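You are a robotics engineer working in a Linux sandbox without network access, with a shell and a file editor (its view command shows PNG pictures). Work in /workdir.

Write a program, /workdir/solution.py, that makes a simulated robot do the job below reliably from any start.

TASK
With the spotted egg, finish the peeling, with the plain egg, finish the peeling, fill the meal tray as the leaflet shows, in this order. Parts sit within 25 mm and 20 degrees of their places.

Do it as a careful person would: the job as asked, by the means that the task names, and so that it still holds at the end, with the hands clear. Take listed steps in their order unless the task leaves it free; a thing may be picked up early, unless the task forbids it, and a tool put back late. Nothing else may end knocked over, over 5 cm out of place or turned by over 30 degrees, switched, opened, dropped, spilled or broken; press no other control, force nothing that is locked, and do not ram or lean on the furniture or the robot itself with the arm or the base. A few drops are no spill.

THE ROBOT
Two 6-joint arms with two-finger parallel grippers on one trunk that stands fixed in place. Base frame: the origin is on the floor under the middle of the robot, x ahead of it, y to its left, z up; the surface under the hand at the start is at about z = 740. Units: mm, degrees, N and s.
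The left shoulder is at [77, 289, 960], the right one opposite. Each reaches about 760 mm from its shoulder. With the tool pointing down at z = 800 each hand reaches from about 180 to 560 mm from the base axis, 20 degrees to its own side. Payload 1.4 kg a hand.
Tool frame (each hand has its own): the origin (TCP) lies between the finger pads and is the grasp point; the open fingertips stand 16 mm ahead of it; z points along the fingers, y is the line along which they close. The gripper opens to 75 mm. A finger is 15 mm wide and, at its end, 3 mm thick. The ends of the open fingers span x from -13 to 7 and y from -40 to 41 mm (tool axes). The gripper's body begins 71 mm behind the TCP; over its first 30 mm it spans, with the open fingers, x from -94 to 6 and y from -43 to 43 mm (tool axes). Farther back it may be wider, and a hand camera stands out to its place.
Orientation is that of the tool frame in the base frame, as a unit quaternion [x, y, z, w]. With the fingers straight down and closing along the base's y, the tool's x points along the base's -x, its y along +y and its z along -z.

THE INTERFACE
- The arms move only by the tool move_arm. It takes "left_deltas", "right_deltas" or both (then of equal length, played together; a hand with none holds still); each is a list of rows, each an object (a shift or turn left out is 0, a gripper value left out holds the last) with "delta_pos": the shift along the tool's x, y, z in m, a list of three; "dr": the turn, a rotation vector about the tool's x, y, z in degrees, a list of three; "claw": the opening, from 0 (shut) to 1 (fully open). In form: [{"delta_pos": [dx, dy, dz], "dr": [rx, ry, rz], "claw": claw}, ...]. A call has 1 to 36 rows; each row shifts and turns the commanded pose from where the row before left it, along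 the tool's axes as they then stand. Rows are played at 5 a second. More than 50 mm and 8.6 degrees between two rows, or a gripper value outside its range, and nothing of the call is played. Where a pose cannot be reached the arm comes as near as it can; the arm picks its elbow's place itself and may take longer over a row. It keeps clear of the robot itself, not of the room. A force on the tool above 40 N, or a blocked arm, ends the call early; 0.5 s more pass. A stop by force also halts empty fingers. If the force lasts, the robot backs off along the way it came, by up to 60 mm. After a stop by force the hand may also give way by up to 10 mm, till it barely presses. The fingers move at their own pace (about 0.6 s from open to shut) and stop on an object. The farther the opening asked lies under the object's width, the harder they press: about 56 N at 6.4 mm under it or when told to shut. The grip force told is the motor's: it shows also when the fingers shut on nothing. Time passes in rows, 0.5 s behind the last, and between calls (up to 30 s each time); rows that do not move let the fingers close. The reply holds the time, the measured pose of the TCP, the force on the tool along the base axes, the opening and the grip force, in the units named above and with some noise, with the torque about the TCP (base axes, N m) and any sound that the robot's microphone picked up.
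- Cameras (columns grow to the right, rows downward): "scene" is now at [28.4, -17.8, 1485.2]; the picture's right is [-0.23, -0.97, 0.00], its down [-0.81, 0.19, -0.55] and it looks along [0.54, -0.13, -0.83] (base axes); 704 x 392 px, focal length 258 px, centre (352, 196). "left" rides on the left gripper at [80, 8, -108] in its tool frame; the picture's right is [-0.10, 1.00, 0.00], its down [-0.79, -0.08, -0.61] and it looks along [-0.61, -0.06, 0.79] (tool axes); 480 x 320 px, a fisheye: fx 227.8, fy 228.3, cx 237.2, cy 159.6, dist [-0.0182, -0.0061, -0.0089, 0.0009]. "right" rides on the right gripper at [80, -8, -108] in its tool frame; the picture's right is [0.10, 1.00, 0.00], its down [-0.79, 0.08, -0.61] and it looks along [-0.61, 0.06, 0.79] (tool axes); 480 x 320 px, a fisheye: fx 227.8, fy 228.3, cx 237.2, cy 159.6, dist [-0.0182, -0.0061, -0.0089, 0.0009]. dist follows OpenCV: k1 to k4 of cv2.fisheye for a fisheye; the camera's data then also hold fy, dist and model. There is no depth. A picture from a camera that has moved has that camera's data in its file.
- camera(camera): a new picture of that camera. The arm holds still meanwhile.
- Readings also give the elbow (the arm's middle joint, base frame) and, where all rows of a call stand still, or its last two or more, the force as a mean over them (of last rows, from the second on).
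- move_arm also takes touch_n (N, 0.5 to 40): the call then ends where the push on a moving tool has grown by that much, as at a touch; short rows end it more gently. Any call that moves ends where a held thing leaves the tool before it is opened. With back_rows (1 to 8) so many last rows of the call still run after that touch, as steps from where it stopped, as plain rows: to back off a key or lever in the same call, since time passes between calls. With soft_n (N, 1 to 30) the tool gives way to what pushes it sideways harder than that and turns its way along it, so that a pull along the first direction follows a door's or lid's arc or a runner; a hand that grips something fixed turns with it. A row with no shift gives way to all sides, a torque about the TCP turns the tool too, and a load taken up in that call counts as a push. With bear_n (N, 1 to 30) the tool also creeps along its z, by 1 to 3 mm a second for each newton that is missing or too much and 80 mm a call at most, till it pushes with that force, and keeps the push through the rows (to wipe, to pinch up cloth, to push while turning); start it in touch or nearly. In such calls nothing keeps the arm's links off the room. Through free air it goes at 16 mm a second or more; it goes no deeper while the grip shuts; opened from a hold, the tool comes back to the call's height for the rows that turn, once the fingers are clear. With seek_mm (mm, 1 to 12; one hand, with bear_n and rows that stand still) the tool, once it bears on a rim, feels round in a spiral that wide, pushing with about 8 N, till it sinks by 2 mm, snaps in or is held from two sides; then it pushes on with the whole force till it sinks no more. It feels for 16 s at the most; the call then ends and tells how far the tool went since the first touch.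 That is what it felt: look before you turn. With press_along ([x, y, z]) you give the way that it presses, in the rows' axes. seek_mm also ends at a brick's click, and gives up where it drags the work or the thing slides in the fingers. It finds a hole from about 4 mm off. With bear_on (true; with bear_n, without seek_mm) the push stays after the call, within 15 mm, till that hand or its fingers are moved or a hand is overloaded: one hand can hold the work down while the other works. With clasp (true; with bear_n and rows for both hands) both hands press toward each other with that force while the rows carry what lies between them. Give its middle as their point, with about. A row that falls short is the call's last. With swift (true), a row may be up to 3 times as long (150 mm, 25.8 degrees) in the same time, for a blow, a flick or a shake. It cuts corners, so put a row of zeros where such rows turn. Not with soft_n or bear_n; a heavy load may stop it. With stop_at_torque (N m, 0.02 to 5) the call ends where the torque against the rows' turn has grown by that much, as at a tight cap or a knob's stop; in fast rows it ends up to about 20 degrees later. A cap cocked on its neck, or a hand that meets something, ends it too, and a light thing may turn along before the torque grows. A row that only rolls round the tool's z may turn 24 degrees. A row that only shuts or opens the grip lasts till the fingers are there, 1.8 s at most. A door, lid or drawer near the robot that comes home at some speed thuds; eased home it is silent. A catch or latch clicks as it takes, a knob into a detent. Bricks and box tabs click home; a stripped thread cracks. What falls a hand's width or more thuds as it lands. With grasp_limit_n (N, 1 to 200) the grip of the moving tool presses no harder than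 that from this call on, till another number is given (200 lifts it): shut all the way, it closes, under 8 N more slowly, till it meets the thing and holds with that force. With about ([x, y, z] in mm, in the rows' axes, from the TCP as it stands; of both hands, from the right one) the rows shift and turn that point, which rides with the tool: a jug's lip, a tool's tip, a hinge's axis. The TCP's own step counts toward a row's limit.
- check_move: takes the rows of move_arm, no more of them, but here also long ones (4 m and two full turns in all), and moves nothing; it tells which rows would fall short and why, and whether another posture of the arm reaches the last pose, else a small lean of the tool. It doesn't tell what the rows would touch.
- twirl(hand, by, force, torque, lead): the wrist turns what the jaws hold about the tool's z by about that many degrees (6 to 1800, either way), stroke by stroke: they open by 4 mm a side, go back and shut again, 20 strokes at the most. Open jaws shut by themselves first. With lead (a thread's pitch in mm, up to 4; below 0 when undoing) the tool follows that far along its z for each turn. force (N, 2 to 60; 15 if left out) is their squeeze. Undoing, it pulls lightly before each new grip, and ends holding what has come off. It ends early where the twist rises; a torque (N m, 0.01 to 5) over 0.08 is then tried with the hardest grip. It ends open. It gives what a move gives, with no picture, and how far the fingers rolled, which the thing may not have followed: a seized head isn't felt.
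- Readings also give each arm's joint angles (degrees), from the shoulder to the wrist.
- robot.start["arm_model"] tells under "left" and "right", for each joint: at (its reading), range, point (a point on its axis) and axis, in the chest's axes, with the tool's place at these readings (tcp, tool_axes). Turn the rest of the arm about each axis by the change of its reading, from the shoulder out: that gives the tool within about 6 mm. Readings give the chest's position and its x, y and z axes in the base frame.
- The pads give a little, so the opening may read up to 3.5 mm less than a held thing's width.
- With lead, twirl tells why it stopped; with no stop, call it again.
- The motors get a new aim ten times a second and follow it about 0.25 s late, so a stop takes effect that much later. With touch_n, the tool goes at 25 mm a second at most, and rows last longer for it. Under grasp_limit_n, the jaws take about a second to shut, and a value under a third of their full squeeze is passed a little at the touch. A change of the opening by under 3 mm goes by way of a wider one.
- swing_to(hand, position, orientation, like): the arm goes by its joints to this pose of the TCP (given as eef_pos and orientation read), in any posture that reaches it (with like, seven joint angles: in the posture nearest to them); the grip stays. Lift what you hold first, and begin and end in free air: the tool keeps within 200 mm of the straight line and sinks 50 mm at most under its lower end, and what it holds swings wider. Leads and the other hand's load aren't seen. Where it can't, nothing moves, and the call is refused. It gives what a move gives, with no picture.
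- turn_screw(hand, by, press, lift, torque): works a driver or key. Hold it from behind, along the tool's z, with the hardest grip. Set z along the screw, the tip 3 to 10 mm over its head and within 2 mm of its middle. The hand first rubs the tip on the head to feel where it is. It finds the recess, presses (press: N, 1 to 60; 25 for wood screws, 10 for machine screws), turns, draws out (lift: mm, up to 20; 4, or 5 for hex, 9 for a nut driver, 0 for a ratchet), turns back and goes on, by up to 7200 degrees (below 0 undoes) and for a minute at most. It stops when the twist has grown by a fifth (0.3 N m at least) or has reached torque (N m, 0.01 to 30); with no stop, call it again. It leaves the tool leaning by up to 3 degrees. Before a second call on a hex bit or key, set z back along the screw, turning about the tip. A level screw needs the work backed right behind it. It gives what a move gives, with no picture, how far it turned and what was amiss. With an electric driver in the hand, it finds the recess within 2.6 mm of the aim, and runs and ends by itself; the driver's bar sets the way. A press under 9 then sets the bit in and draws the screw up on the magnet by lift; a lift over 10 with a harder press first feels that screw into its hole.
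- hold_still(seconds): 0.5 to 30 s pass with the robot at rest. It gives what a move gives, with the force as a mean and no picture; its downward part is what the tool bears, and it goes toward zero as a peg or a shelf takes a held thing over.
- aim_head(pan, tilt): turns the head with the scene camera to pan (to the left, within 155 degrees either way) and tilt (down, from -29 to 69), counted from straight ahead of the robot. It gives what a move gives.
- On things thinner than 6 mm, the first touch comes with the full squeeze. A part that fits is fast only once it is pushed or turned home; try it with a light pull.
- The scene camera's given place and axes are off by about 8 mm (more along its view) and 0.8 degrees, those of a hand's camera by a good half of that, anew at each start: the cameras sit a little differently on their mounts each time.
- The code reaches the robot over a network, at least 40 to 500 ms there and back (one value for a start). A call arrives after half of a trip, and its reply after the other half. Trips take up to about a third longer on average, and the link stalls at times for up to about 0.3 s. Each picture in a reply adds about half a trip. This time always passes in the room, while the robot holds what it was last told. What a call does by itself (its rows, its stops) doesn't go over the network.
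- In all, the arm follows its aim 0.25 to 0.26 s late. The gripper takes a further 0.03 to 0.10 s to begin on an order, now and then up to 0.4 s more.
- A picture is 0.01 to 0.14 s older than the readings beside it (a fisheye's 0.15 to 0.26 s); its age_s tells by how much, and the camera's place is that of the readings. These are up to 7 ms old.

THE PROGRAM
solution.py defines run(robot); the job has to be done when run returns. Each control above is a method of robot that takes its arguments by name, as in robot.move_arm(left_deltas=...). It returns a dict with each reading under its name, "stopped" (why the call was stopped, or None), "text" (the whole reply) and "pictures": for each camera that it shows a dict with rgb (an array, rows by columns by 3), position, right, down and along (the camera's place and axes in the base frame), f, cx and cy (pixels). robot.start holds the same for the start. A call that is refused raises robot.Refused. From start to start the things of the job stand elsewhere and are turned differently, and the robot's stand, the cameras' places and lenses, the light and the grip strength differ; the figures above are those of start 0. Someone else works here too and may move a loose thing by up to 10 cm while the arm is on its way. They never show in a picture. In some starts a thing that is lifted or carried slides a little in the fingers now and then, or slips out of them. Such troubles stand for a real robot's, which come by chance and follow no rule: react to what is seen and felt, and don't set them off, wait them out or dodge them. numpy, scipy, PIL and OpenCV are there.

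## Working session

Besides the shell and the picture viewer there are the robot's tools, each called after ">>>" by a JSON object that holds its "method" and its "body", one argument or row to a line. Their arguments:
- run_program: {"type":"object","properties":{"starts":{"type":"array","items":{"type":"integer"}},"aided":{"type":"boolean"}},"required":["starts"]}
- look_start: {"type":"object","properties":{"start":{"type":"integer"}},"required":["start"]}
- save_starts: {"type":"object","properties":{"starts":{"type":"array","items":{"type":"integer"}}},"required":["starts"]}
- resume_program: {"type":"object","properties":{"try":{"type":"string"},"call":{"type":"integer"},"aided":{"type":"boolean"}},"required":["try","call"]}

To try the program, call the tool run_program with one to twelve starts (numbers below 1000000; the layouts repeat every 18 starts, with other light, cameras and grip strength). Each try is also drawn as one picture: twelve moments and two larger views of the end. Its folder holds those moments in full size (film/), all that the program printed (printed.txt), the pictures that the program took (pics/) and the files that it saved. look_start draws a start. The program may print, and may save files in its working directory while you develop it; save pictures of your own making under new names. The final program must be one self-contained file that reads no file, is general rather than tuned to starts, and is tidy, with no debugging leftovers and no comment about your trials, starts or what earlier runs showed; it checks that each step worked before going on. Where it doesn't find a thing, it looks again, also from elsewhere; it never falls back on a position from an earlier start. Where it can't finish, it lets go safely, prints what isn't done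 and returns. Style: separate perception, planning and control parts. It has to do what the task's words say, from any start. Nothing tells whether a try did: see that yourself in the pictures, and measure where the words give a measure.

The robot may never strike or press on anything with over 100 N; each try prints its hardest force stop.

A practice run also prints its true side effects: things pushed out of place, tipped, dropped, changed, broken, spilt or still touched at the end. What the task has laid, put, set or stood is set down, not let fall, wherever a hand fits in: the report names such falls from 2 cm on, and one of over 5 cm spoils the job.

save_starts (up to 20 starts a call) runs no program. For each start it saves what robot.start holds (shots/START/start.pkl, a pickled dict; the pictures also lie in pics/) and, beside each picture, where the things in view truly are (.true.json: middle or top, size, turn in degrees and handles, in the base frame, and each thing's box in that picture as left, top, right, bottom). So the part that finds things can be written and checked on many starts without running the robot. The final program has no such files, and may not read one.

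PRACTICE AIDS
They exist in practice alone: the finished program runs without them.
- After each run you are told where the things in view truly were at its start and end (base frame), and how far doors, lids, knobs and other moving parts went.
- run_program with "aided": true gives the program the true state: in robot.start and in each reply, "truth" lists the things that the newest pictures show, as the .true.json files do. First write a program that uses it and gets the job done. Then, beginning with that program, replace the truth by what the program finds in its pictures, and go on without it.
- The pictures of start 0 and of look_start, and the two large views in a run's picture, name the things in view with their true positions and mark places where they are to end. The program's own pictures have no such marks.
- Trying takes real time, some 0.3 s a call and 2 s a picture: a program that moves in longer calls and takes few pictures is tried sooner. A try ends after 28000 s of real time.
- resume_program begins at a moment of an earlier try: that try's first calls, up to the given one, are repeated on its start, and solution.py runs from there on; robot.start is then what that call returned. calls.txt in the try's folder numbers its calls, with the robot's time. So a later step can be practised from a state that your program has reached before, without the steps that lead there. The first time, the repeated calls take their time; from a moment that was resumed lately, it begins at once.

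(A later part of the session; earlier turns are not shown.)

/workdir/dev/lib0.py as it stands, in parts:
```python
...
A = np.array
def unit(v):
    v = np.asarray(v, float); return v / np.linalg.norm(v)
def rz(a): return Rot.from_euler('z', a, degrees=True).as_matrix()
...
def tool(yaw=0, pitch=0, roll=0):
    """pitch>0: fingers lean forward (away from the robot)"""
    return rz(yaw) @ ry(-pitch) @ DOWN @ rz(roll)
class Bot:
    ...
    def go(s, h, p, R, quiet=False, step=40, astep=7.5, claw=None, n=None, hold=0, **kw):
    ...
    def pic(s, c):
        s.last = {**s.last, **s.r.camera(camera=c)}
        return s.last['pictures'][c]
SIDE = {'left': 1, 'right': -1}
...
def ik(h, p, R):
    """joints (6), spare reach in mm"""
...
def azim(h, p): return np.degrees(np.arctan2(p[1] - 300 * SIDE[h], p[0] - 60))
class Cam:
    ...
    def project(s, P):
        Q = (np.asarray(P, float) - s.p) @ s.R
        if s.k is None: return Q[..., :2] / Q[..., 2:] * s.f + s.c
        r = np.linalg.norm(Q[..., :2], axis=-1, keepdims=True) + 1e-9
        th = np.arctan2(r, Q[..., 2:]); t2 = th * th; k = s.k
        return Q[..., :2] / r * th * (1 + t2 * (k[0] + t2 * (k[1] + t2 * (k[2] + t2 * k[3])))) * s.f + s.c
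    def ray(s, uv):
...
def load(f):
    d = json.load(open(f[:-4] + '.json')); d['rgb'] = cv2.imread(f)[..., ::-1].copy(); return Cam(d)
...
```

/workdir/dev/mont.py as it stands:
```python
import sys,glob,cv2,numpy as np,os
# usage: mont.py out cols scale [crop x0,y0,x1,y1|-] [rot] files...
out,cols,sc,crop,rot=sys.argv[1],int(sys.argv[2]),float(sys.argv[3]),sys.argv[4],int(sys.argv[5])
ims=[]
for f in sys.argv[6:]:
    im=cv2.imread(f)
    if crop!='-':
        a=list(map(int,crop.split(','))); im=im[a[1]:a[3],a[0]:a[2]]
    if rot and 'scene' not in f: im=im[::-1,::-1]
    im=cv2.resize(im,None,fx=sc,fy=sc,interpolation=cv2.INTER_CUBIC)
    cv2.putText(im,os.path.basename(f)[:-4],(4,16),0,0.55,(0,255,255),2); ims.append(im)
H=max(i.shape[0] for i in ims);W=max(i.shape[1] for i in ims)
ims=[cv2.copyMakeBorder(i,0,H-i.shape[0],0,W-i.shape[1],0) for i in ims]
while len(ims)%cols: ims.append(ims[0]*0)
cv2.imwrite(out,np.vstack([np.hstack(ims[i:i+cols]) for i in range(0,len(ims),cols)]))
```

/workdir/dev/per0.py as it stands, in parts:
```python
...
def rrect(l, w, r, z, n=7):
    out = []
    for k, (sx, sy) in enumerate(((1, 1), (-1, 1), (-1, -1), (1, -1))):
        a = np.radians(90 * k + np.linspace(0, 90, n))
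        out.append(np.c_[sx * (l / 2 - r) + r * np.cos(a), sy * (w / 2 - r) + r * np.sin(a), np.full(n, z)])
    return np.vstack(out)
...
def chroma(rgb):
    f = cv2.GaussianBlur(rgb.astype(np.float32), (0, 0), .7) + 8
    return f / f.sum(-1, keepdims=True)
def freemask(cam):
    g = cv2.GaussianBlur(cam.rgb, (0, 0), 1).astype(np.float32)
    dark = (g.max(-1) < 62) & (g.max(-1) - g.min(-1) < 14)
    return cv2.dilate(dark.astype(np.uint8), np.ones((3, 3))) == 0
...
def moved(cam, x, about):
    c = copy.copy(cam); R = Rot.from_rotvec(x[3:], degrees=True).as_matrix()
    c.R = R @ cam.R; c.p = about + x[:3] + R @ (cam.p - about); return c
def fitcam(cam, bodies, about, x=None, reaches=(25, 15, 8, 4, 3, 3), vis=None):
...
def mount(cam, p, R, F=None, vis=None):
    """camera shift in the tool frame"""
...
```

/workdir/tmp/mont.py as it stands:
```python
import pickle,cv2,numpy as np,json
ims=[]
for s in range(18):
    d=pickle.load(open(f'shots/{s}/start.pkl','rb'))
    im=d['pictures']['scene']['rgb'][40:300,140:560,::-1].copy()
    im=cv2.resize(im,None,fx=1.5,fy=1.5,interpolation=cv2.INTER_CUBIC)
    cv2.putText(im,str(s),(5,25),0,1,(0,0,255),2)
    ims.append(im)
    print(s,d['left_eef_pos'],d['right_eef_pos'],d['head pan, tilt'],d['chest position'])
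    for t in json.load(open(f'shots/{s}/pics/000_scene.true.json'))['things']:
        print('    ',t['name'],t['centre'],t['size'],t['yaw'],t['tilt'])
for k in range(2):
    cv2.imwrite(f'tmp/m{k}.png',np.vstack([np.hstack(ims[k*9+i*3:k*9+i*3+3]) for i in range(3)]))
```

```bash
cd /workdir && sed -i 's/^FING = .*/FING = A([[10.7, 36.25, 20.0], [-11.0, 37.0, 4.0], [5.0, 46.9, -11.1]])/' dev/per0.py && cat >> dev/per0.py <<'E'
def axes(h, p, R):
    """joint axes and points"""
    q, _ = ik(h, p, R); sg = SIDE[h]; B = A([60, 300 * sg, 960.])
    phi = np.radians(-sg * q[0]); e = A([np.cos(phi), np.sin(phi), 0]); n = A([-e[1], e[0], 0]); Z = A([0, 0, 1.])
    S = B + 20 * e; a = np.radians(q[1]); E = S + 264 * (np.sin(a) * e + np.cos(a) * Z)
    pit = np.radians(180 - q[1] - q[2] - q[3]); d = np.sin(pit) * e - np.cos(pit) * Z; a5 = np.cos(pit) * e + np.sin(pit) * Z
    W = p - 166.3 * R[:, 2] - 44 * R[:, 0]
    return [(Z, B), (n, S), (n, E), (n, W - 74 * d), (a5, W), (R[:, 2], W)]
def jac(h, p, R):
    return A([np.r_[np.cross(a, p - o) * np.pi / 180, a] for a, o in axes(h, p, R)]).T
E
cat > tmp/t.py <<'E'
exec(open('/workdir/dev/per0.py').read())
ALL={}
for s in (1,2,3,5,13):
    D=pickle.load(open(f'runs/012_start{s}/log.pkl','rb')); T={t['name']:t for t in D['things']}
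    def place(V,t): return V@rz(t['yaw']).T+A(t['centre'][:2]+[740.])
    dish=place(np.vstack([rrect(210,180,36,30),rrect(186,156,25,0)]),T['green peeling dish'])
    tray=place(rrect(280,216,18,26),T['steel meal tray'])
    for h in('left','right'):
        M=None; X=[];J=[];RR=[]
        for l in D['log'][1:]:
            if l['tag'] not in('dish','tray') or l['cam']!=h: continue
            cam=Cam(l['pic']); ch=chroma(cam.rgb); tcp=A(l['read'][h+'_eef_pos']); R=Rot.from_quat(l['read'][h+'_orientation']).as_matrix()
            if M is None: M=mount(cam,tcp,R)[0]; print(s,h,'mount',M)
            cam=moved(cam,np.r_[R@M[:3],R@M[3:]],cam.p)
            bodies=[(dish,ch[...,1]-ch[...,2],.06)] if l['tag']=='dish' else [(tray,ch[...,0]-ch[...,2],.06),(dish,ch[...,1]-ch[...,2],.06)]
            x,r,obs=fitcam(cam,bodies,tcp)
            X.append(x);J.append(jac(h,tcp,R));RR.append(R); ALL.setdefault(s,[]).append((h,cam,tcp,R,x,l['tag']))
        w=A([1,1,1,2,2,2.])
        Aa=np.vstack([j*w[:,None] for j in J]); b=np.concatenate([x*w for x in X])
        dq=np.linalg.lstsq(np.vstack([Aa,np.eye(6)*.3]),np.r_[b,np.zeros(6)],rcond=None)[0]
        print('   dq',dq)
        for x,j in zip(X,J): print('      ',x,' res',x-j@dq)
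pickle.dump([(s,[(h,c.__dict__,p,R,x,t) for h,c,p,R,x,t in v]) for s,v in ALL.items()],open('tmp/fits.pkl','wb'))
E
python tmp/t.py
```

```text
1 left mount [ 1.7  1.1  0.4  0.1 -0.  -0.1]
   dq [-0.5  0.4 -0.6  0.2  1.2  1.1]
       [-0.4 -0.4  0.7  1.5 -0.8 -1.1]  res [-1.4  0.1  1.2  0.1 -0.5  0.1]
       [ 0.6 -1.8  0.2  1.4 -0.5 -1.5]  res [-0.3 -1.4  0.8  0.  -0.2 -0.1]
       [ 0.1 -1.9  0.2  0.4 -1.1 -1.5]  res [-1.9 -0.6 -0.1 -0.8 -0.7  0.1]
       [ 1.2 -3.   0.2  0.7 -0.7 -1.9]  res [-0.1 -2.3  0.3 -0.5 -0.4 -0.4]
       [-1.  -0.6 -0.3  1.2  0.5 -1.7]  res [-0.8  0.1  1.2 -0.   0.5 -0.1]
       [ 3.3 -1.5 -2.9  2.1 -1.  -0.6]  res [ 3.3 -0.3 -1.6  1.   0.1  0.4]
       [ 2.4 -0.6 -2.   1.3 -1.4 -0.7]  res [ 2.2  0.8 -1.5  0.3 -0.2  0.2]
1 right mount [-6.5  7.2 11.3  0.  -0.1 -0. ]
   dq [-2.   1.  -0.7  1.   2.5  2.8]
       [ 3.9 -6.7 -3.8  1.8  2.7 -4.4]  res [2.7 0.2 0.7 0.1 0.2 0.1]
       [ 5.2 -5.7 -2.   1.3  2.4 -4.2]  res [ 1.7  0.7  0.5 -0.9 -0.   0.2]
       [ -1.2 -10.8  -6.5   1.3   3.5  -4.4]  res [-1.4 -1.8  0.3 -0.3  0.7 -0. ]
       [ 0.7 -5.2 -6.2  2.7  3.3 -2.3]  res [-1.2  1.2 -0.7  0.2  0.3  0.6]
2 left mount [ 5.3  3.3  0.3  0.3 -0.  -0.1]
   dq [ 0.8 -1.3  2.2 -1.6 -1.8 -0.4]
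       [-0.6  1.   2.5 -1.9 -1.2  0.7]  res [-0.5 -0.   1.4 -0.  -0.5 -0. ]
       [ 0.1  0.6  2.  -1.9 -1.1  0.8]  res [ 0.1 -0.4  0.8 -0.  -0.5 -0.1]
       [-1.6  2.2 -0.4 -2.3 -1.2  1.3]  res [-0.3  1.  -0.1 -0.4 -0.8  0.1]
       [-0.9  0.2  0.4 -2.3 -1.   0.6]  res [-1.  -0.7 -0.  -0.4 -0.5 -0.4]
       [ 1.9  2.5  3.2 -2.  -1.2  1. ]  res [ 1.7  1.5  0.9 -0.3 -0.3 -0.2]
       [-0.1  0.7  2.3 -1.1  0.3  0.3]  res [-0.8 -1.6 -0.9  0.8  0.1  0.2]
       [ 0.7  3.3  0.1 -1.7  0.2  0.3]  res [-0.3  1.1 -2.4  0.2 -0.1  0.2]
2 right mount [-4.6  4.4  7.1 -0.4 -0.2  0.3]
   dq [ 0.1 -0.9  1.9 -1.5 -0.7  0.4]
       [ 0.5 -0.  -0.7  0.2 -0.9 -0.7]  res [ 0.   0.5 -0.2  0.3 -0.3 -0. ]
       [-0.1 -0.3 -0.9 -0.1 -0.7 -0.5]  res [-1.2  0.1 -0.   0.1 -0.1  0.1]
       [ 2.7 -0.4 -0.6 -0.3 -0.6 -0.7]  res [ 0.5 -0.6 -0.2 -0.1 -0.  -0.2]
       [-0.5 -1.9 -0.3 -0.2 -0.8 -0.5]  res [ 0.3 -0.2  0.4 -0.  -0.1  0. ]
3 left mount [ 2.4 -1.7  1.3 -0.  -0.   0. ]
   dq [ 0.1 -3.1  5.7 -4.4 -0.2 -0.5]
       [ 0.   1.1  3.1 -0.7 -2.1  0.6]  res [-0.1  1.8  2.4 -0.2 -0.3  0.2]
       [-0.1  0.6  2.  -0.5 -2.2  0.6]  res [-0.3  1.3  0.9 -0.1 -0.4  0.2]
       [-0.8 -0.2  0.8 -1.  -2.1  0.8]  res [ 0.4 -0.   0.3 -0.4 -0.3  0.3]
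       [-0.3 -1.7  1.2 -1.1 -2.   0.1]  res [-1.8 -0.9  0.  -0.6 -0.2 -0.4]
       [-1.   2.9  2.  -0.8 -2.2  0.2]  res [-0.6  3.3  1.1 -0.7 -0.3 -0.3]
       [-0.8 -2.8 -0.9 -0.7 -1.6  0.5]  res [-1.  -2.  -2.3  0.6 -0.3  0. ]
       [-1.8 -3.1 -1.2 -0.9 -1.9  0.6]  res [-1.3 -2.7 -2.7  0.6 -0.6  0.1]
3 right mount [ 6.9 -2.1 -3.3 -0.6 -0.4  0.2]
   dq [-0.8  0.9 -0.8  1.1  0.5  1.1]
       [ 4.2 -6.2 -4.1 -0.3  2.2 -1.6]  res [ 3.4 -1.   0.3 -0.2  0.8  0.1]
       [ 2.  -3.5 -2.9 -0.5  2.  -1.9]  res [ 0.3  1.3  0.8 -0.5  0.6 -0.1]
       [ 0.1 -6.3 -5.7 -0.7  0.7 -2.1]  res [-0.8 -0.3 -1.  -0.3 -0.6 -0.3]
       [ 0.1 -3.6 -4.1 -0.4  2.1 -1. ]  res [-1.7  0.8  0.9 -0.6  0.5  0.5]
5 left mount [ 6.3 -1.2 -6.4  0.1 -0.1 -0. ]
   dq [-0.   2.1 -3.3  3.   0.1  3.3]
       [-1.1  1.6 -2.5  0.7  1.9 -3.2]  res [ 0.9 -1.1  0.  -0.4  0.2  0.1]
       [-0.3  1.9 -1.1  0.5  2.  -3.2]  res [ 1.8 -0.8  1.5 -0.3  0.3  0.1]
       [ 0.3 -0.  -1.4 -0.3  1.4 -3.2]  res [-0.8 -0.7  0.6 -0.7 -0.2  0.2]
       [ 0.4 -1.5 -1.1  0.   1.8 -3.8]  res [ 1.6 -3.7  1.2 -0.6  0.2 -0.4]
       [-2.4 -3.3  0.3  0.1  3.  -3.3]  res [ 1.8 -3.7  2.5  0.2  1.3  0.1]
       [ 1.7  7.  -4.5  2.7  1.2 -3.1]  res [ 1.8  4.2 -3.   1.1  0.2  0.2]
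       [ 4.2  7.5 -4.2  2.5  0.9 -2.9]  res [ 2.7  5.3 -2.7  0.9  0.1  0.4]
5 right mount [ 0.9 -5.2  4.9 -1.3 -1.1  0.3]
   dq [ 0.9 -0.2  0.4 -1.1 -1.7  1.8]
       [-0.6  4.7 -1.5 -0.5 -1.6 -1.4]  res [-0.7 -0.7 -1.  -0.1 -0.1 -0.2]
       [ 1.3  4.6 -0.9  0.2 -1.  -0.9]  res [-0.1  0.   0.3  0.8  0.5  0.3]
       [-2.3  3.9 -0.3 -0.2 -3.4 -1.7]  res [-1.4  0.3 -1.1 -0.1 -1.7 -0.5]
       [ 0.6  4.2  2.6  0.1 -0.5 -1.2]  res [ 1.3 -0.4  1.6 -0.3  0.4  0.3]
13 left mount [-5.8 -4.2  6.   0.2  0.1 -0.1]
   dq [ 0.5 -1.2  2.2 -1.6 -1.  -0.2]
       [-0.4  2.6  0.3 -1.4 -1.   0.3]  res [-0.1  1.5  0.4 -0.4 -0.4 -0.1]
       [ 0.7  2.6  0.6 -1.3 -0.6  0.6]  res [ 1.2  1.5  0.5 -0.2 -0.1  0.1]
       [-2.6  2.5 -0.  -1.2 -1.3  0.8]  res [-1.4  1.2  0.7 -0.1 -0.8  0.1]
       [-1.7  0.  -0.2 -1.6 -1.2 -0. ]  res [-1.7 -1.1  0.1 -0.5 -0.8 -0.6]
       [ 1.8  0.6  1.9 -1.1 -0.4  0.7]  res [ 2.2 -0.4  1.2 -0.1  0.3 -0. ]
       [-0.1  0.3 -0.1 -0.6 -0.   0.3]  res [-0.4 -1.3 -1.1  0.6  0.   0.1]
       [-0.7  1.3 -1.3 -0.7 -0.1  0.3]  res [-1.  -0.3 -2.   0.5 -0.2  0.1]
13 right mount [ 0.3  6.2 -4.2 -0.  -0.  -0. ]
   dq [-0.1  0.9 -1.1  1.1 -0.9 -3.8]
       [ 4.  -3.9 -5.3 -2.2 -0.9  3. ]  res [ 1.6  2.1 -1.   0.5 -0.2  0.3]
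       [-2.5 -5.5 -5.1 -2.  -0.4  3.6]  res [-0.8  0.8  0.2 -0.  -0.3  0.2]
       [-1.5 -9.2 -4.1 -1.9 -0.6  3.1]  res [-1.1 -2.   0.6  0.2 -0.3 -0.2]
       [-1.3 -5.5 -3.7 -2.9  0.9  2.9]  res [-0.  -1.1  0.4 -0.3  0.1 -0.4]
```

```bash
cd /workdir && cat > dev/e7.py <<'E'
def run(robot):
    b = Bot(robot); log=[]
    b.go('left',[260,460,980],tool(35,0),quiet=True,step=50)
    b.go('right',[260,-480,980],tool(-35,0),quiet=True,step=50)
    rng=np.random.default_rng(1)
    for h,c,pit in(('left',A([500,280,850.]),0),('right',A([600,-300,860.]),30)):
        p=c.copy(); roll=0
        for i in range(45):
            d=rng.normal(size=3)*rng.choice([1.5,4,12])
            if i%3==0: d[:2]=0; d[2]*=2
            p=np.clip(p+d,c-[40,50,25],c+[15,50,30])
            if i%7==6: roll=rng.uniform(-40,40)
            R=tool(0,pit,roll)
            b.go(h,p,R,quiet=True,hold=rng.choice([0,0,2]))
            r1=b.last
            r2=robot.hold_still(seconds=.5) if i%4==0 else r1
            log.append((h,b.cmd[h],[(r[h+'_eef_pos'],r[h+'_orientation'],r[h+'_joint angles'],r[h+'_ft_force'],r['t']) for r in(r1,r2)]))
        b.go(h,[260,470*SIDE[h],980],tool(35*SIDE[h],0),quiet=True,step=50)
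    pickle.dump(log,open('log.pkl','wb'))
E
cat dev/lib0.py dev/e7.py > solution.py
```

```text
(no output)
```

>>> {"method": "run_program", "body": {
  "starts": [0,1,5],
  "aided": true
}}

```text
start 0: the program ran to its end; ended at 130 s after 118 calls; force stops 0; side effects: none; picture: runs/014_start0/film.png
truly, at the start (base frame, mm): spotted egg middle [540.0, 220.0, 765.0], turned -16.0 degrees; plain egg middle [535.0, 138.0, 765.0], turned 9.0 degrees; steel meal tray middle [449.0, -105.0, 753.0], turned 2.0 degrees; rice cake roll middle [680.0, -426.0, 762.0], turned -93.0 degrees; rice cake roll middle [612.0, -422.0, 762.0], turned -93.0 degrees; fried tempeh middle [542.0, -378.0, 753.0], turned -88.0 degrees; chilli sauce tub middle [338.0, -320.0, 754.0], turned 16.0 degrees; tangerine middle [468.0, -394.0, 767.0], turned -93.0 degrees; green peeling dish middle [540.0, 180.0, 755.0], turned -90.0 degrees; serving platter middle [575.0, -420.0, 747.0], turned -93.0 degrees
truly, at the end (base frame, mm): spotted egg middle [540.0, 220.0, 765.0], turned -16.0 degrees; plain egg middle [535.0, 138.0, 765.0], turned 9.0 degrees; steel meal tray middle [449.0, -105.0, 753.0], turned 2.0 degrees; rice cake roll middle [680.0, -426.0, 762.0], turned -93.0 degrees; rice cake roll middle [612.0, -422.0, 762.0], turned -93.0 degrees; fried tempeh middle [542.0, -378.0, 753.0], turned -88.0 degrees; chilli sauce tub middle [338.0, -320.0, 754.0], turned 16.0 degrees; tangerine middle [468.0, -394.0, 767.0], turned -93.0 degrees; serving platter middle [575.0, -420.0, 747.0], turned -93.0 degrees

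start 1: the program ran to its end; ended at 168 s after 118 calls; force stops 0; side effects: none; picture: runs/014_start1/film.png
truly, at the start (base frame, mm): spotted egg middle [540.0, 270.0, 765.0], turned -16.0 degrees; plain egg middle [535.0, 188.0, 765.0], turned 9.0 degrees; steel meal tray middle [435.0, -86.0, 753.0], turned -4.0 degrees; rice cake roll middle [569.0, -483.0, 758.0], turned 22.0 degrees; rice cake roll middle [672.0, -114.0, 758.0], turned 29.0 degrees; fried tempeh middle [586.0, -329.0, 753.0], turned -96.0 degrees; chilli sauce tub middle [525.0, -377.0, 758.0], turned -90.0 degrees; tangerine middle [457.0, -305.0, 767.0], turned -90.0 degrees; green peeling dish middle [540.0, 230.0, 755.0], turned -90.0 degrees; serving platter middle [565.0, -325.0, 747.0], turned -90.0 degrees
truly, at the end (base frame, mm): spotted egg middle [540.0, 270.0, 765.0], turned -16.0 degrees; plain egg middle [535.0, 188.0, 765.0], turned 9.0 degrees; steel meal tray middle [435.0, -86.0, 753.0], turned -4.0 degrees; rice cake roll middle [569.0, -483.0, 758.0], turned 22.0 degrees; rice cake roll middle [672.0, -114.0, 758.0], turned 29.0 degrees; fried tempeh middle [586.0, -329.0, 753.0], turned -96.0 degrees; chilli sauce tub middle [525.0, -377.0, 758.0], turned -90.0 degrees; tangerine middle [457.0, -305.0, 767.0], turned -90.0 degrees; serving platter middle [565.0, -325.0, 747.0], turned -90.0 degrees; green peeling dish middle [540.0, 230.0, 755.0], turned -90.0 degrees

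start 5: the program ran to its end; ended at 128 s after 118 calls; force stops 0; side effects: none; picture: runs/014_start5/film.png
truly, at the start (base frame, mm): spotted egg middle [540.0, 320.0, 765.0], turned -16.0 degrees; plain egg middle [535.0, 238.0, 765.0], turned 9.0 degrees; steel meal tray middle [398.0, 7.0, 753.0], turned -82.0 degrees; rice cake roll middle [670.0, -275.0, 762.0], turned -90.0 degrees; rice cake roll middle [602.0, -275.0, 762.0], turned -90.0 degrees; fried tempeh middle [377.0, -289.0, 749.0], turned -62.0 degrees; chilli sauce tub middle [512.0, -445.0, 754.0], turned 12.0 degrees; tangerine middle [457.0, -255.0, 767.0], turned -90.0 degrees; green peeling dish middle [540.0, 280.0, 755.0], turned -90.0 degrees; serving platter middle [565.0, -275.0, 747.0], turned -90.0 degrees
truly, at the end (base frame, mm): spotted egg middle [540.0, 320.0, 765.0], turned -16.0 degrees; plain egg middle [535.0, 238.0, 765.0], turned 9.0 degrees; steel meal tray middle [398.0, 7.0, 753.0], turned -82.0 degrees; rice cake roll middle [670.0, -275.0, 762.0], turned -90.0 degrees; rice cake roll middle [602.0, -275.0, 762.0], turned -90.0 degrees; fried tempeh middle [377.0, -289.0, 749.0], turned -62.0 degrees; chilli sauce tub middle [512.0, -445.0, 754.0], turned 12.0 degrees; tangerine middle [457.0, -255.0, 767.0], turned -90.0 degrees; green peeling dish middle [540.0, 280.0, 755.0], turned -90.0 degrees; serving platter middle [565.0, -275.0, 747.0], turned -90.0 degrees
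```

```bash
cd /workdir && cat > tmp/t.py <<'E'
exec(open('/workdir/dev/lib0.py').read())
np.set_printoptions(precision=2)
for s in (0,1,5):
    L=pickle.load(open(f'runs/014_start{s}/log.pkl','rb'))
    for h in('left','right'):
        l=[x for x in L if x[0]==h]
        qc=A([ik(h,*x[1])[0] for x in l]); qm=A([[ik(h,A(r[0]),Rot.from_quat(r[1]).as_matrix())[0] for r in x[2]] for x in l])
        ep=A([A(x[2][0][0])-x[1][0] for x in l])
        e=qm[:,0]-qc; dm=np.diff(qm[:,1],axis=0,prepend=qm[:1,1]); 
        print(s,h,'pos err mean',ep.mean(0),'sd',ep.std(0),'max',abs(ep).max(0),'creep',abs(qm[::4,1]-qm[::4,0]).mean(0))
        for j in range(6):
            up=e[dm[:,j]>.25,j]; dn=e[dm[:,j]<-.25,j]
            f=lambda a:'%5.2f+-%4.2f(%2d)'%(a.mean(),a.std(),len(a)) if len(a) else '-'
            print('    j',j+1,'up',f(up),'down',f(dn),'range %.2f %.2f'%(e[:,j].min(),e[:,j].max()))
        if s==1 and h=='left':
            for i in range(1,22): print(np.diff(qc,axis=0)[i-1,:4],dm[i,:4],e[i,:4],ep[i],l[i][2][0][3])
E
python tmp/t.py
```

```text
0 left pos err mean [-0.38  0.06 -0.45] sd [0.7  1.15 2.07] max [1.75 2.62 4.35] creep [0.03 0.04 0.07 0.05 0.01 0.02]
    j 1 up -0.21+-0.08( 6) down  0.11+-0.11(11) range -0.32 0.36
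    j 2 up -0.54+-0.14(10) down  0.37+-0.14(10) range -0.89 0.56
    j 3 up -0.06+-0.23(18) down  0.51+-0.32(14) range -0.39 1.25
    j 4 up -0.38+-0.28(13) down  0.13+-0.17(15) range -0.82 0.40
    j 5 up - down - range -0.12 0.09
    j 6 up -0.15+-0.09( 5) down  0.22+-0.12(11) range -0.26 0.48
0 right pos err mean [-0.85  0.75 -1.25] sd [0.85 1.16 2.17] max [2.75 3.01 5.54] creep [0.01 0.02 0.04 0.05 0.   0.01]
    j 1 up -0.17+-0.08( 7) down  0.21+-0.10(13) range -0.33 0.41
    j 2 up -0.46+-0.12( 5) down  0.42+-0.17(13) range -0.61 0.79
    j 3 up -0.16+-0.32(12) down  0.41+-0.31(12) range -0.95 0.87
    j 4 up -0.07+-0.27(16) down  0.18+-0.20(14) range -0.69 0.62
    j 5 up -0.30+-0.10( 4) down  0.21+-0.04( 5) range -0.45 0.41
    j 6 up -0.36+-0.07( 8) down  0.22+-0.17( 9) range -0.47 0.58
1 left pos err mean [-0.44  0.3  -0.68] sd [0.96 1.19 2.24] max [2.51 2.91 5.35] creep [0.01 0.03 0.06 0.05 0.   0.02]
    j 1 up -0.21+-0.08( 7) down  0.13+-0.07(11) range -0.37 0.29
    j 2 up -0.50+-0.26(11) down  0.44+-0.20(10) range -0.86 0.76
    j 3 up -0.26+-0.34(15) down  0.62+-0.35(14) range -0.88 1.18
    j 4 up -0.45+-0.22(11) down  0.14+-0.26(17) range -0.80 0.48
    j 5 up - down - range -0.08 0.17
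    j 6 up -0.39+-0.17( 5) down  0.22+-0.14(10) range -0.61 0.48
[-0.09  0.47 -0.68  0.21] [ 0.04  0.47 -0.63  0.05] [-0.16 -0.65  0.96 -0.66] [-0.36  1.13  0.77] [2.0, 0.3, 1.3]
[-0.43  1.48 -2.82  1.35] [-0.29  1.41 -2.6   1.2 ] [-0.01 -0.72  1.18 -0.8 ] [-0.53  0.    0.43] [-2.1, -0.1, -1.0]
[ 0.    0.02  0.28 -0.31] [ 0.04  0.2  -0.1  -0.1 ] [ 0.03 -0.54  0.79 -0.6 ] [-0.03 -0.4   0.68] [-1.7, -0.3, -0.7]
[ 0.14  0.13  0.47 -0.6 ] [ 0.09  0.3  -0.43  0.13] [-0.01 -0.33 -0.15  0.14] [ 0.71 -0.03  3.11] [0.2, -0.4, -0.3]
[ 0.05 -0.03 -0.39  0.42] [ 0.01 -0.04  0.04 -0.01] [-0.05 -0.37  0.33 -0.3 ] [0.5  0.38 1.37] [-0.6, 0.6, -0.5]
[-2.35 -1.66  4.03 -2.38] [-2.16 -0.55  2.82 -1.6 ] [ 0.14  0.73 -0.88  0.48] [ 0.4  -0.92 -1.84] [1.8, 0.4, 0.8]
[-1.    0.47  0.15 -0.61] [-1.05 -0.04  0.63 -0.7 ] [ 0.08  0.22 -0.4   0.4 ] [-0.27 -0.79  0.11] [0.6, 0.0, -0.1]
[-0.88  2.79 -7.03  4.24] [-0.77  1.95 -5.99  3.37] [ 0.15 -0.55  0.53 -0.32] [ 0.1  -1.15  1.95] [-0.4, 0.0, -0.5]
[ 0.   -0.03 -0.55  0.57] [-0.04  0.14 -0.78  0.64] [ 0.14 -0.45  0.41 -0.4 ] [ 0.8  -0.95  1.64] [-1.9, -0.5, 0.9]
[ 0.02 -0.98  2.7  -1.72] [ 0.   -0.12  2.17 -1.13] [ 0.12  0.41 -0.12  0.19] [-0.97 -1.06 -2.48] [2.0, 0.8, 0.3]
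[-0.01  0.18  0.12 -0.3 ] [-0.04  0.07  0.07 -0.26] [ 0.1   0.3  -0.17  0.23] [-0.75 -0.8  -1.46] [0.0, -0.2, 0.1]
[ 0.    0.16  1.19 -1.35] [ 0.02 -0.03  1.21 -1.4 ] [ 0.12  0.1  -0.15  0.18] [-0.25 -0.8  -0.11] [-0.7, -0.4, 0.3]
[ 3.7  -1.89  6.47 -4.59] [ 3.45 -1.53  6.39 -4.66] [-0.13  0.46 -0.24  0.11] [-0.53  0.95 -2.45] [2.4, 0.1, 0.5]
[ 0.51 -4.28  7.77 -3.48] [ 0.43 -4.43  8.24 -3.92] [-0.21  0.31  0.24 -0.33] [-0.55  1.81 -3.3 ] [2.1, -1.0, 0.2]
[ 0.   -0.1  -0.2   0.29] [-0.02 -0.21  0.24  0.08] [-0.23  0.2   0.68 -0.54] [-1.65  2.11 -4.2 ] [0.4, -0.2, -1.2]
[-1.12  1.24 -0.22 -1.01] [-0.79  0.4  -0.23 -0.76] [ 0.12 -0.66  0.77 -0.35] [-0.97 -0.8   1.8 ] [-1.5, -1.2, 0.0]
[ 0.13  1.35 -2.5   1.15] [ 0.12  1.43 -2.34  0.91] [ 0.08 -0.56  0.83 -0.53] [-0.77 -0.51  0.7 ] [-3.1, 0.1, -0.1]
[0. 0. 0. 0.] [-0.03 -0.13  0.16 -0.17] [ 0.05 -0.69  0.99 -0.69] [-0.57 -0.01  1.  ] [-1.2, 0.2, 0.2]
[ 0.65 -0.87 -0.55  1.42] [ 0.31 -0.05 -0.64  1.52] [-0.28  0.13  0.9  -0.59] [-2.35  2.64 -4.6 ] [-0.1, 0.5, -0.7]
[-3.39 -5.52  7.55 -2.02] [-3.   -5.13  6.26 -1.1 ] [ 0.11  0.55 -0.44  0.36] [-0.58 -0.32 -2.01] [1.9, 0.3, 0.8]
[ 0.   -0.6  -1.54  2.14] [-0.05 -0.91 -0.65  1.57] [ 0.05  0.22  0.49 -0.24] [-2.08 -0.02 -3.45] [1.4, 0.1, -0.1]
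1 right pos err mean [-0.37  1.08 -1.09] sd [1.14 1.09 2.73] max [2.9  2.99 5.5 ] creep [0.01 0.02 0.07 0.07 0.02 0.01]
    j 1 up -0.11+-0.06( 7) down  0.29+-0.06(12) range -0.20 0.40
    j 2 up -0.43+-0.09( 3) down  0.46+-0.22(12) range -0.73 0.88
    j 3 up -0.30+-0.35(12) down  0.40+-0.28(13) range -0.84 0.94
    j 4 up -0.22+-0.25(17) down  0.21+-0.38(13) range -0.68 0.75
    j 5 up -0.18+-0.08( 3) down  0.29+-0.14( 5) range -0.29 0.56
    j 6 up -0.25+-0.09( 9) down  0.25+-0.13( 9) range -0.38 0.47
5 left pos err mean [-0.78  0.2  -0.57] sd [0.98 1.3  2.31] max [2.68 3.44 5.05] creep [0.02 0.06 0.09 0.07 0.   0.01]
    j 1 up -0.33+-0.13( 6) down  0.05+-0.10(11) range -0.55 0.24
    j 2 up -0.45+-0.29(13) down  0.40+-0.30(10) range -0.87 1.12
    j 3 up -0.09+-0.33(18) down  0.51+-0.32(18) range -0.85 1.30
    j 4 up -0.24+-0.38(12) down  0.24+-0.20(17) range -1.07 0.64
    j 5 up - down - range -0.23 -0.05
    j 6 up -0.33+-0.08( 4) down  0.12+-0.07(10) range -0.46 0.28
5 right pos err mean [-0.91  0.86 -1.64] sd [1.08 1.05 3.07] max [4.1  2.73 7.95] creep [0.01 0.02 0.06 0.07 0.03 0.02]
    j 1 up -0.08+-0.04( 7) down  0.23+-0.09(14) range -0.25 0.40
    j 2 up -0.37+-0.07( 4) down  0.50+-0.21(13) range -0.62 0.79
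    j 3 up -0.05+-0.23(12) down  0.20+-0.37(15) range -0.39 1.02
    j 4 up -0.24+-0.33(17) down  0.22+-0.21(12) range -0.83 0.58
    j 5 up -0.32+-0.02( 3) down  0.25+-0.11( 6) range -0.34 0.54
    j 6 up -0.21+-0.11( 9) down  0.14+-0.10(10) range -0.48 0.30
```

```bash
cd /workdir && cat > tmp/t.py <<'E'
exec(open('/workdir/dev/per0.py').read())
F=pickle.load(open('tmp/fits.pkl','rb'))
acc=[];K=3
gx,gy=np.meshgrid(np.arange(-150,150,1/K),np.arange(118,-118,-1/K))
for s,v in F:
    D=pickle.load(open(f'runs/012_start{s}/log.pkl','rb')); t={t['name']:t for t in D['things']}['steel meal tray']
    for h,cd,p,R,x,tag in v:
        if tag!='tray': continue
        c=Cam.__new__(Cam); c.__dict__=cd; c=moved(c,x,p)
        P=np.stack([gx,gy,gx*0+26],-1)@rz(t['yaw']).T+A(t['centre'][:2]+[740.])
        uv=c.project(P).astype(np.float32)
        im=cv2.remap(c.rgb,uv[...,0],uv[...,1],cv2.INTER_CUBIC).astype(np.float32); fm=cv2.remap(cv2.erode(freemask(c).astype(np.uint8),np.ones((5,5))),uv[...,0],uv[...,1],cv2.INTER_NEAREST)>0
        fm=cv2.erode(fm.astype(np.uint8),np.ones((9,9)))>0
        g=np.log(im.mean(-1).clip(1)+5); g=cv2.GaussianBlur(g,(0,0),1); m=np.hypot(cv2.Sobel(g,cv2.CV_32F,1,0),cv2.Sobel(g,cv2.CV_32F,0,1))
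        m[~fm]=np.nan; acc.append(m)
m=np.nanmedian(acc,0); m=np.nan_to_num(m)
print('rows y=+55:',[(round(gx[0,i],1),round(float(pr[i]),2)) for pr in [m[(118-70)*K:(118-50)*K].mean(0)] for i in range(3,len(pr)-3) if pr[i]==pr[i-3:i+4].max() and pr[i]>.08])
print('rows y=-50:',[(round(gx[0,i],1),round(float(pr[i]),2)) for pr in [m[(118+30)*K:(118+70)*K].mean(0)] for i in range(3,len(pr)-3) if pr[i]==pr[i-3:i+4].max() and pr[i]>.08])
for a in(-90,90): print('cols x=',a,[(round(gy[i,0],1),round(float(pr[i]),2)) for pr in [m[:,(150+a-10)*K:(150+a+15)*K].mean(1)] for i in range(3,len(pr)-3) if pr[i]==pr[i-3:i+4].max() and pr[i]>.08])
vis=cv2.cvtColor((m/np.percentile(m,99)*255).clip(0,255).astype(np.uint8),cv2.COLOR_GRAY2BGR)
im=cv2.imread('runs/012_start5/pics/035_right.png')[::-1,::-1]
c=load('runs/012_start5/pics/035_right.png')
# pinhole view of the panel
d=c.ray(A([479-170,319-198.])); u=unit(np.cross(d,[0,0,1])); w=np.cross(d,u)
a,b=np.meshgrid(np.linspace(-.26,.26,708),np.linspace(-.26,.26,708)); uv=c.project(c.p+(d+a[...,None]*u+b[...,None]*w)*200).astype(np.float32)
pan=cv2.remap(c.rgb[...,::-1],uv[...,0],uv[...,1],cv2.INTER_CUBIC)
cv2.imwrite('tmp/a.png',np.hstack([vis,pan])); cv2.imwrite('tmp/pan.png',pan)
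E
python tmp/t.py 2>&1 | sed 's/np.float64//g'
```

```text
rows y=+55: [((-140.0), 0.21), ((-128.7), 0.29), ((-110.3), 0.12), ((-106.0), 0.16), ((-103.0), 0.16), ((-99.7), 0.11), ((-22.3), 0.13), ((-18.3), 0.45), ((-8.7), 0.54), ((-5.3), 0.13), ((-0.3), 0.11), ((2.0), 0.12), ((8.0), 0.09), ((41.3), 0.09), ((43.3), 0.1), ((45.3), 0.11), ((49.0), 0.14), ((53.7), 0.46), ((62.7), 0.44), ((65.3), 0.14), ((67.0), 0.14), ((103.7), 0.1), ((106.7), 0.1), ((108.0), 0.11), ((112.3), 0.15), ((118.3), 0.09), ((129.0), 0.34), ((139.7), 0.37)]
rows y=-50: [((-139.7), 0.23), ((-128.3), 0.4), ((-108.3), 0.24), ((-101.7), 0.14), ((-100.3), 0.15), ((-99.0), 0.15), ((9.0), 0.09), ((12.7), 0.09), ((16.0), 0.17), ((19.7), 0.55), ((29.0), 0.61), ((31.7), 0.15), ((105.3), 0.11), ((111.0), 0.16), ((114.7), 0.09), ((128.7), 0.25), ((139.7), 0.5)]
cols x= -90 [((107.7), 0.44), ((95.7), 0.39), ((82.0), 0.09), ((76.3), 0.15), ((74.7), 0.15), ((69.3), 0.08), ((18.7), 0.15), ((15.3), 0.51), ((5.3), 0.48), ((-1.7), 0.12), ((-7.3), 0.15), ((-77.0), 0.11), ((-79.7), 0.11), ((-84.7), 0.12), ((-86.3), 0.12), ((-87.7), 0.11), ((-91.0), 0.08), ((-97.0), 0.53), ((-108.0), 0.54)]
cols x= 90 [((107.7), 0.4), ((96.0), 0.42), ((79.0), 0.14), ((75.3), 0.2), ((69.0), 0.09), ((66.3), 0.08), ((15.7), 0.51), ((5.0), 0.62), ((1.0), 0.12), ((-2.0), 0.13), ((-8.0), 0.32), ((-13.3), 0.08), ((-79.0), 0.13), ((-82.3), 0.12), ((-86.7), 0.13), ((-93.7), 0.15), ((-96.3), 0.62), ((-107.7), 1.12)]
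```

View /workdir/tmp/a.png

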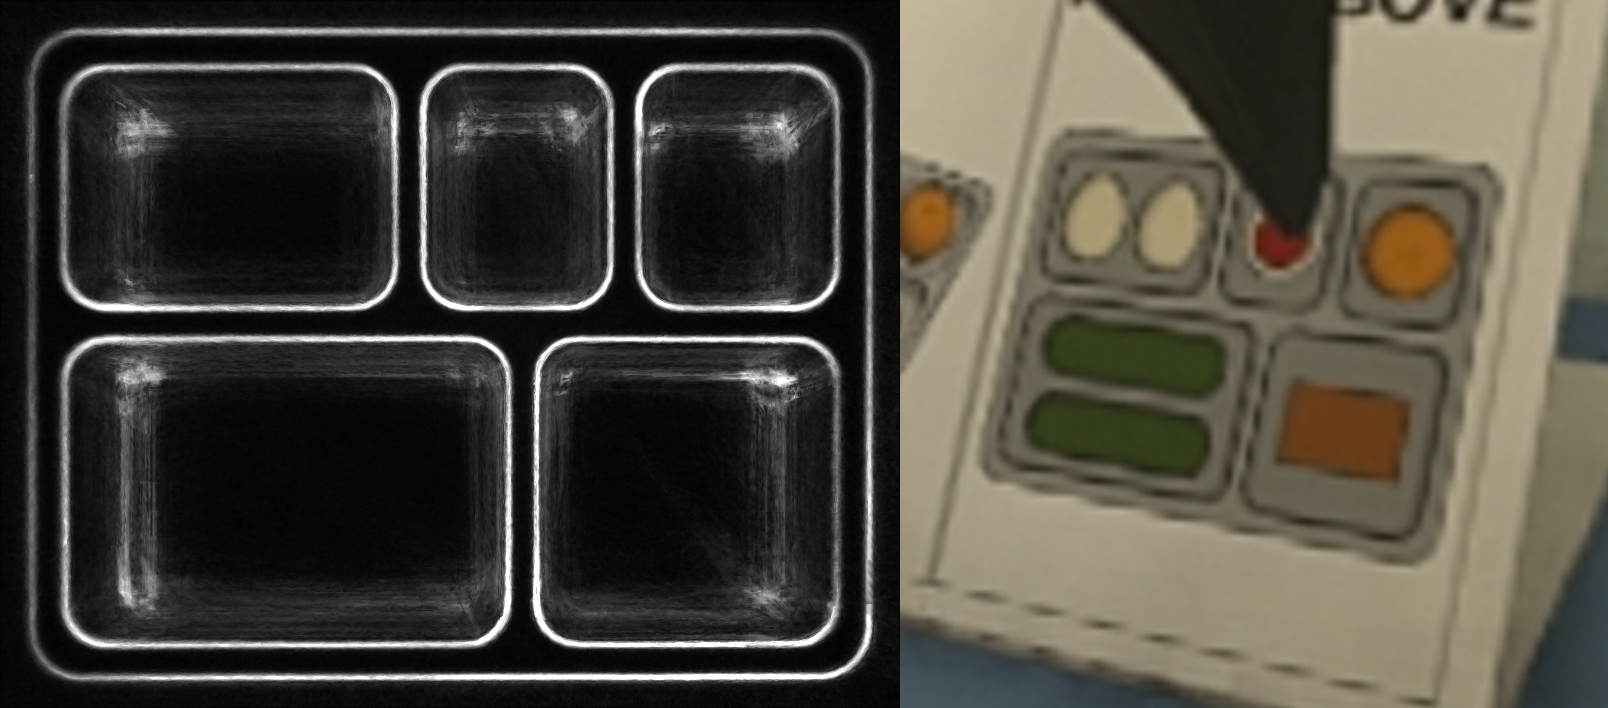

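```bash
cd /workdir && cat > tmp/t.py <<'E'
import cv2,numpy as np
pan=cv2.imread('tmp/pan.png')
src=np.float32([[1055-900,122],[1508-900,168],[1432-900,572],[976-900,472]]); K=2.5
dst=np.float32([[-140,108],[140,108],[140,-108],[-140,-108]])*[K,-K]+[150*K,118*K]
im=cv2.warpPerspective(pan,cv2.getPerspectiveTransform(src,np.float32(dst)),(int(300*K),int(236*K)))
f=im.astype(float); b,g,r=f[...,0],f[...,1],f[...,2]
for name,m in(('egg',(r>150)&(r-b>32)&(r-g<22)),('roll',(g>r+3)&(b<40)),('orange',(r>g+35)&(b<40))):
    n,l,st,c=cv2.connectedComponentsWithStats(m.astype(np.uint8))
    print(name,[((c[i]/K-[150,118])*[1,-1]).round(1).tolist()+(st[i,2:4]/K).round().tolist() for i in range(1,n) if st[i,4]>1500])
cv2.imwrite('tmp/b.png',im)
E
python tmp/t.py; python dev/mont.py tmp/a.png 4 1.0 - 1 runs/004_start0/pics/0{10,12,15,17,19,21,24,26,30,32}_left.png
```

```text
egg [[-110.5, 109.4, 103.0, 55.0], [90.1, -20.6, 300.0, 236.0], [-47.9, 52.9, 32.0, 44.0], [-97.9, 52.0, 32.0, 44.0]]
roll [[-54.7, -24.2, 114.0, 35.0], [-54.4, -70.0, 115.0, 35.0]]
orange [[95.3, 55.8, 46.0, 46.0], [19.3, 50.3, 31.0, 24.0], [77.4, -45.0, 61.0, 38.0]]
```

View /workdir/tmp/a.png

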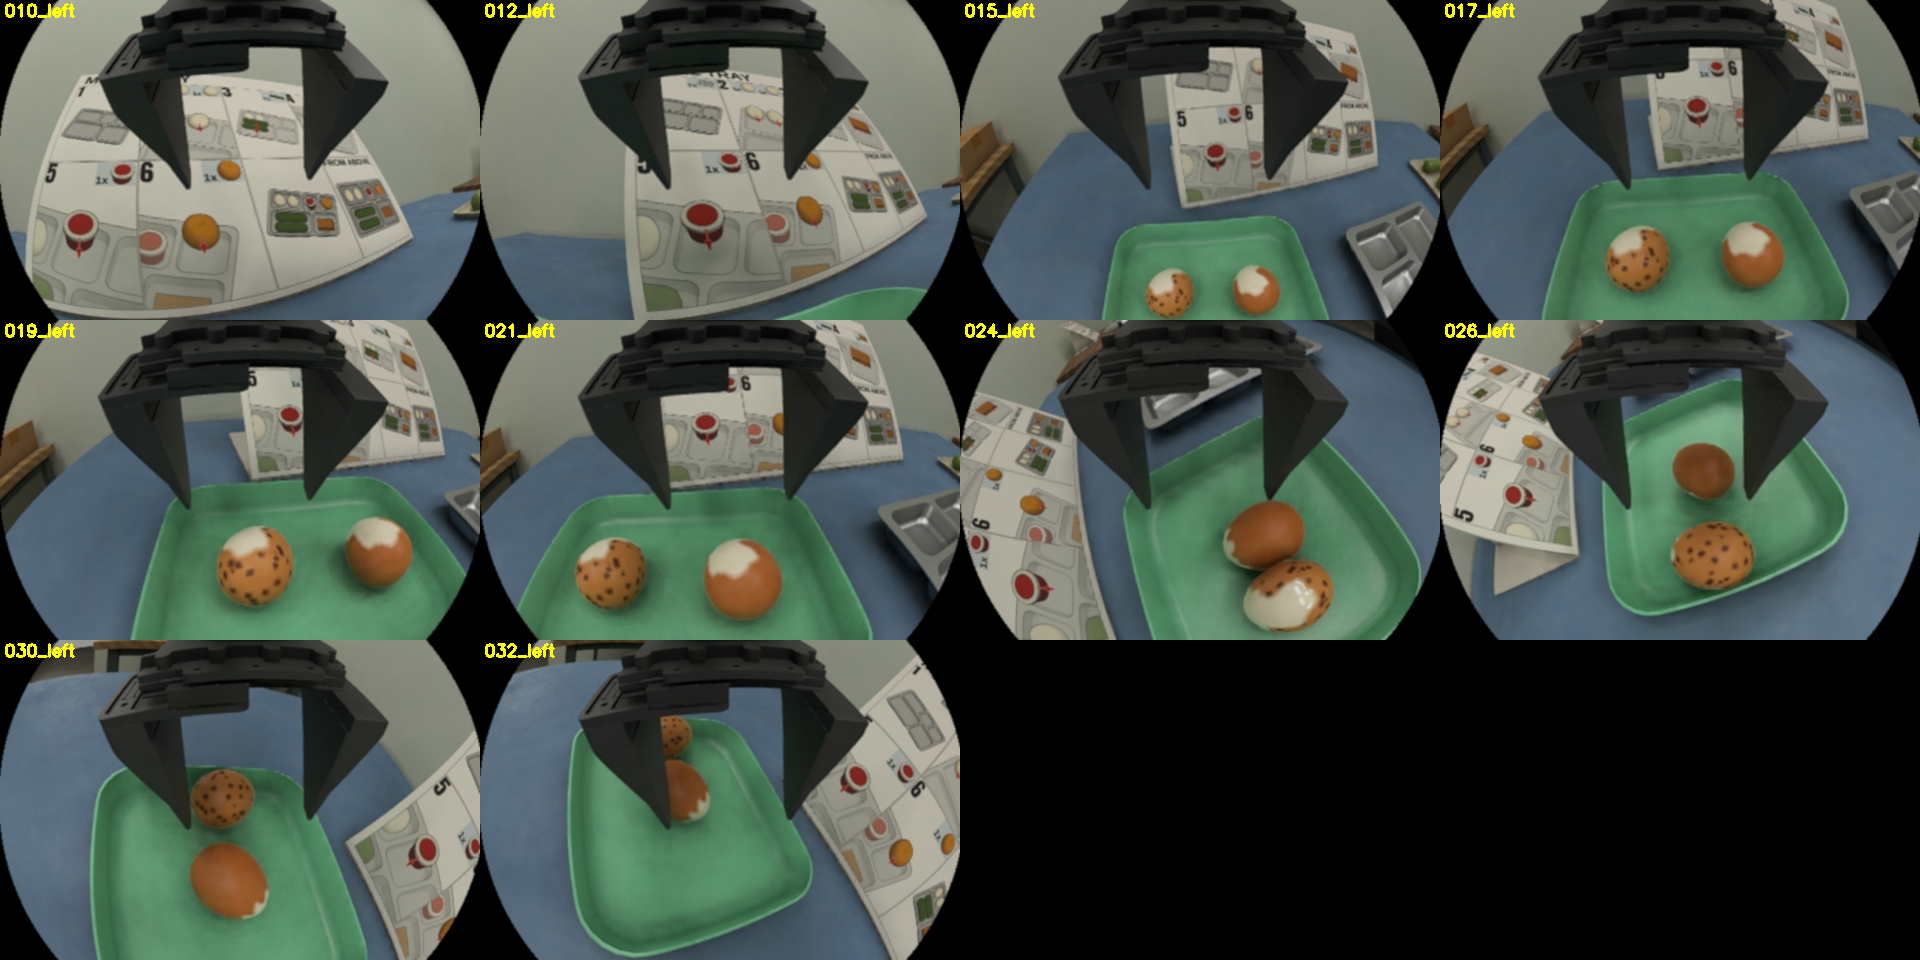

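```bash
cd /workdir && cat > dev/layouts.py <<'E'
import json,glob,numpy as np
def layout(s):
    T={}
    for k in (s,)+tuple(x for x in range(100,120) if x%18==s):
        for f in glob.glob(f'/workdir/shots/{k}/pics/*.true.json'):
            d=json.load(open(f)); d=d if isinstance(d,list) else d.get('things',d)
            for t in d: T[(t['name'],tuple(t['centre']))]=t
    return list(T.values())
E
cat > tmp/t.py <<'E'
exec(open('/workdir/dev/lib0.py').read()); exec(open('/workdir/dev/layouts.py').read())
PL=dict(egg=((-73,55.7),90),roll=((-54.5,-46),0),temp=((78,-45.5),0),tub=((22,55.5),None),tang=((95.5,55.8),None))
for s in range(18):
    L=layout(s); t=[x for x in L if 'tray' in x['name']][0]; out=[]
    for n,(xy,a) in PL.items():
        p=A(t['centre'])+rz(t['yaw'])@A([*xy,0]); o=n
        for h in('left','right'):
            r=np.hypot(p[0]-60,p[1]-300*SIDE[h]); o+=' %d'%r+('' if a is None else '/%02d'%abs((t['yaw']+a-azim(h,p)+90)%180-90))
        out.append(o)
    print('%2d'%s,' | '.join(out), len(L))
E
python tmp/t.py
cat > dev/e8.py <<'E'
def run(robot):
    b = Bot(robot); log=[]
    def shot(c):
        d=b.pic(c); log.append(dict(cam=c,pic=d,read={k:v for k,v in b.last.items() if k not in('pictures','text','truth')}))
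    b.go('left',[260,460,980],tool(35,0),quiet=True,step=50)
    b.go('right',[260,-480,980],tool(-35,0),quiet=True,step=50)
    b.last=robot.aim_head(pan=-10,tilt=40)
    b.go('right',[420,-300,1000],tool(0,20),quiet=True,step=50)
    b.go('right',[450,-150,1150],tool(20,45),quiet=True,step=50)
    for p,y,pit,rolls in(([450,-50,1220],40,90,(0,45,90,-45,-90)),([430,-20,1230],75,90,(-90,-45,0,45,90)),):
        for r in rolls:
            for claw in (1,):
                b.go('right',p,tool(y,pit,r),hold=3,step=50,claw=claw,quiet=True); shot('scene')
    b.go('right',[450,-150,1150],tool(20,45),quiet=True,step=50)
    pickle.dump(log,open('log.pkl','wb'))
E
cat dev/lib0.py dev/e8.py > solution.py
```

```text
 0 egg 471/39 400/53 | roll 563/55 366/21 | temp 648/45 492/16 | tub 537 480 | tang 593 545 10
 1 egg 446/47 411/44 | roll 532/49 360/32 | temp 626/40 478/23 | tub 520 482 | tang 581 542 10
 2 egg 678/59 603/64 | roll 616/22 638/34 | temp 496/28 533/42 | tub 597 519 | tang 539 457 10
 3 egg 585/43 528/71 | roll 502/39 553/29 | temp 409/51 442/38 | tub 523 439 | tang 483 372 10
 4 egg 511/50 539/60 | roll 594/46 513/19 | temp 692/38 640/15 | tub 587 623 | tang 650 690 10
 5 egg 438/37 544/37 | roll 376/41 454/46 | temp 483/30 377/61 | tub 501 492 | tang 556 462 10
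 6 egg 451/46 559/61 | roll 539/50 536/17 | temp 631/40 664/14 | tub 524 644 | tang 585 712 12
 7 egg 597/49 452/62 | roll 521/33 492/39 | temp 417/43 398/51 | tub 528 370 | tang 482 312 10
 8 egg 489/81 576/30 | roll 531/18 502/52 | temp 658/14 593/42 | tub 583 629 | tang 656 677 10
 9 egg 541/51 489/57 | roll 469/30 537/42 | temp 361/40 448/54 | tub 471 412 | tang 423 358 10
10 egg 529/24 526/44 | roll 449/57 444/38 | temp 532/45 350/51 | tub 575 464 | tang 619 426 10
11 egg 485/52 521/54 | roll 566/44 486/24 | temp 666/36 610/19 | tub 563 601 | tang 626 666 14
12 egg 678/63 633/61 | roll 623/18 672/36 | temp 499/23 571/44 | tub 594 551 | tang 532 491 11
13 egg 554/22 639/37 | roll 470/60 549/48 | temp 549/48 471/60 | tub 597 587 | tang 638 554 10
14 egg 569/40 547/24 | roll 510/40 448/62 | temp 616/32 403/78 | tub 634 514 | tang 690 501 10
15 egg 564/25 644/33 | roll 484/56 550/52 | temp 568/45 482/65 | tub 611 597 | tang 655 569 10
16 egg 622/22 496/86 | roll 522/64 482/08 | temp 481/79 351/11 | tub 591 401 | tang 578 328 10
17 egg 607/23 625/34 | roll 524/60 533/50 | temp 602/49 461/63 | tub 651 577 | tang 692 548 10
```

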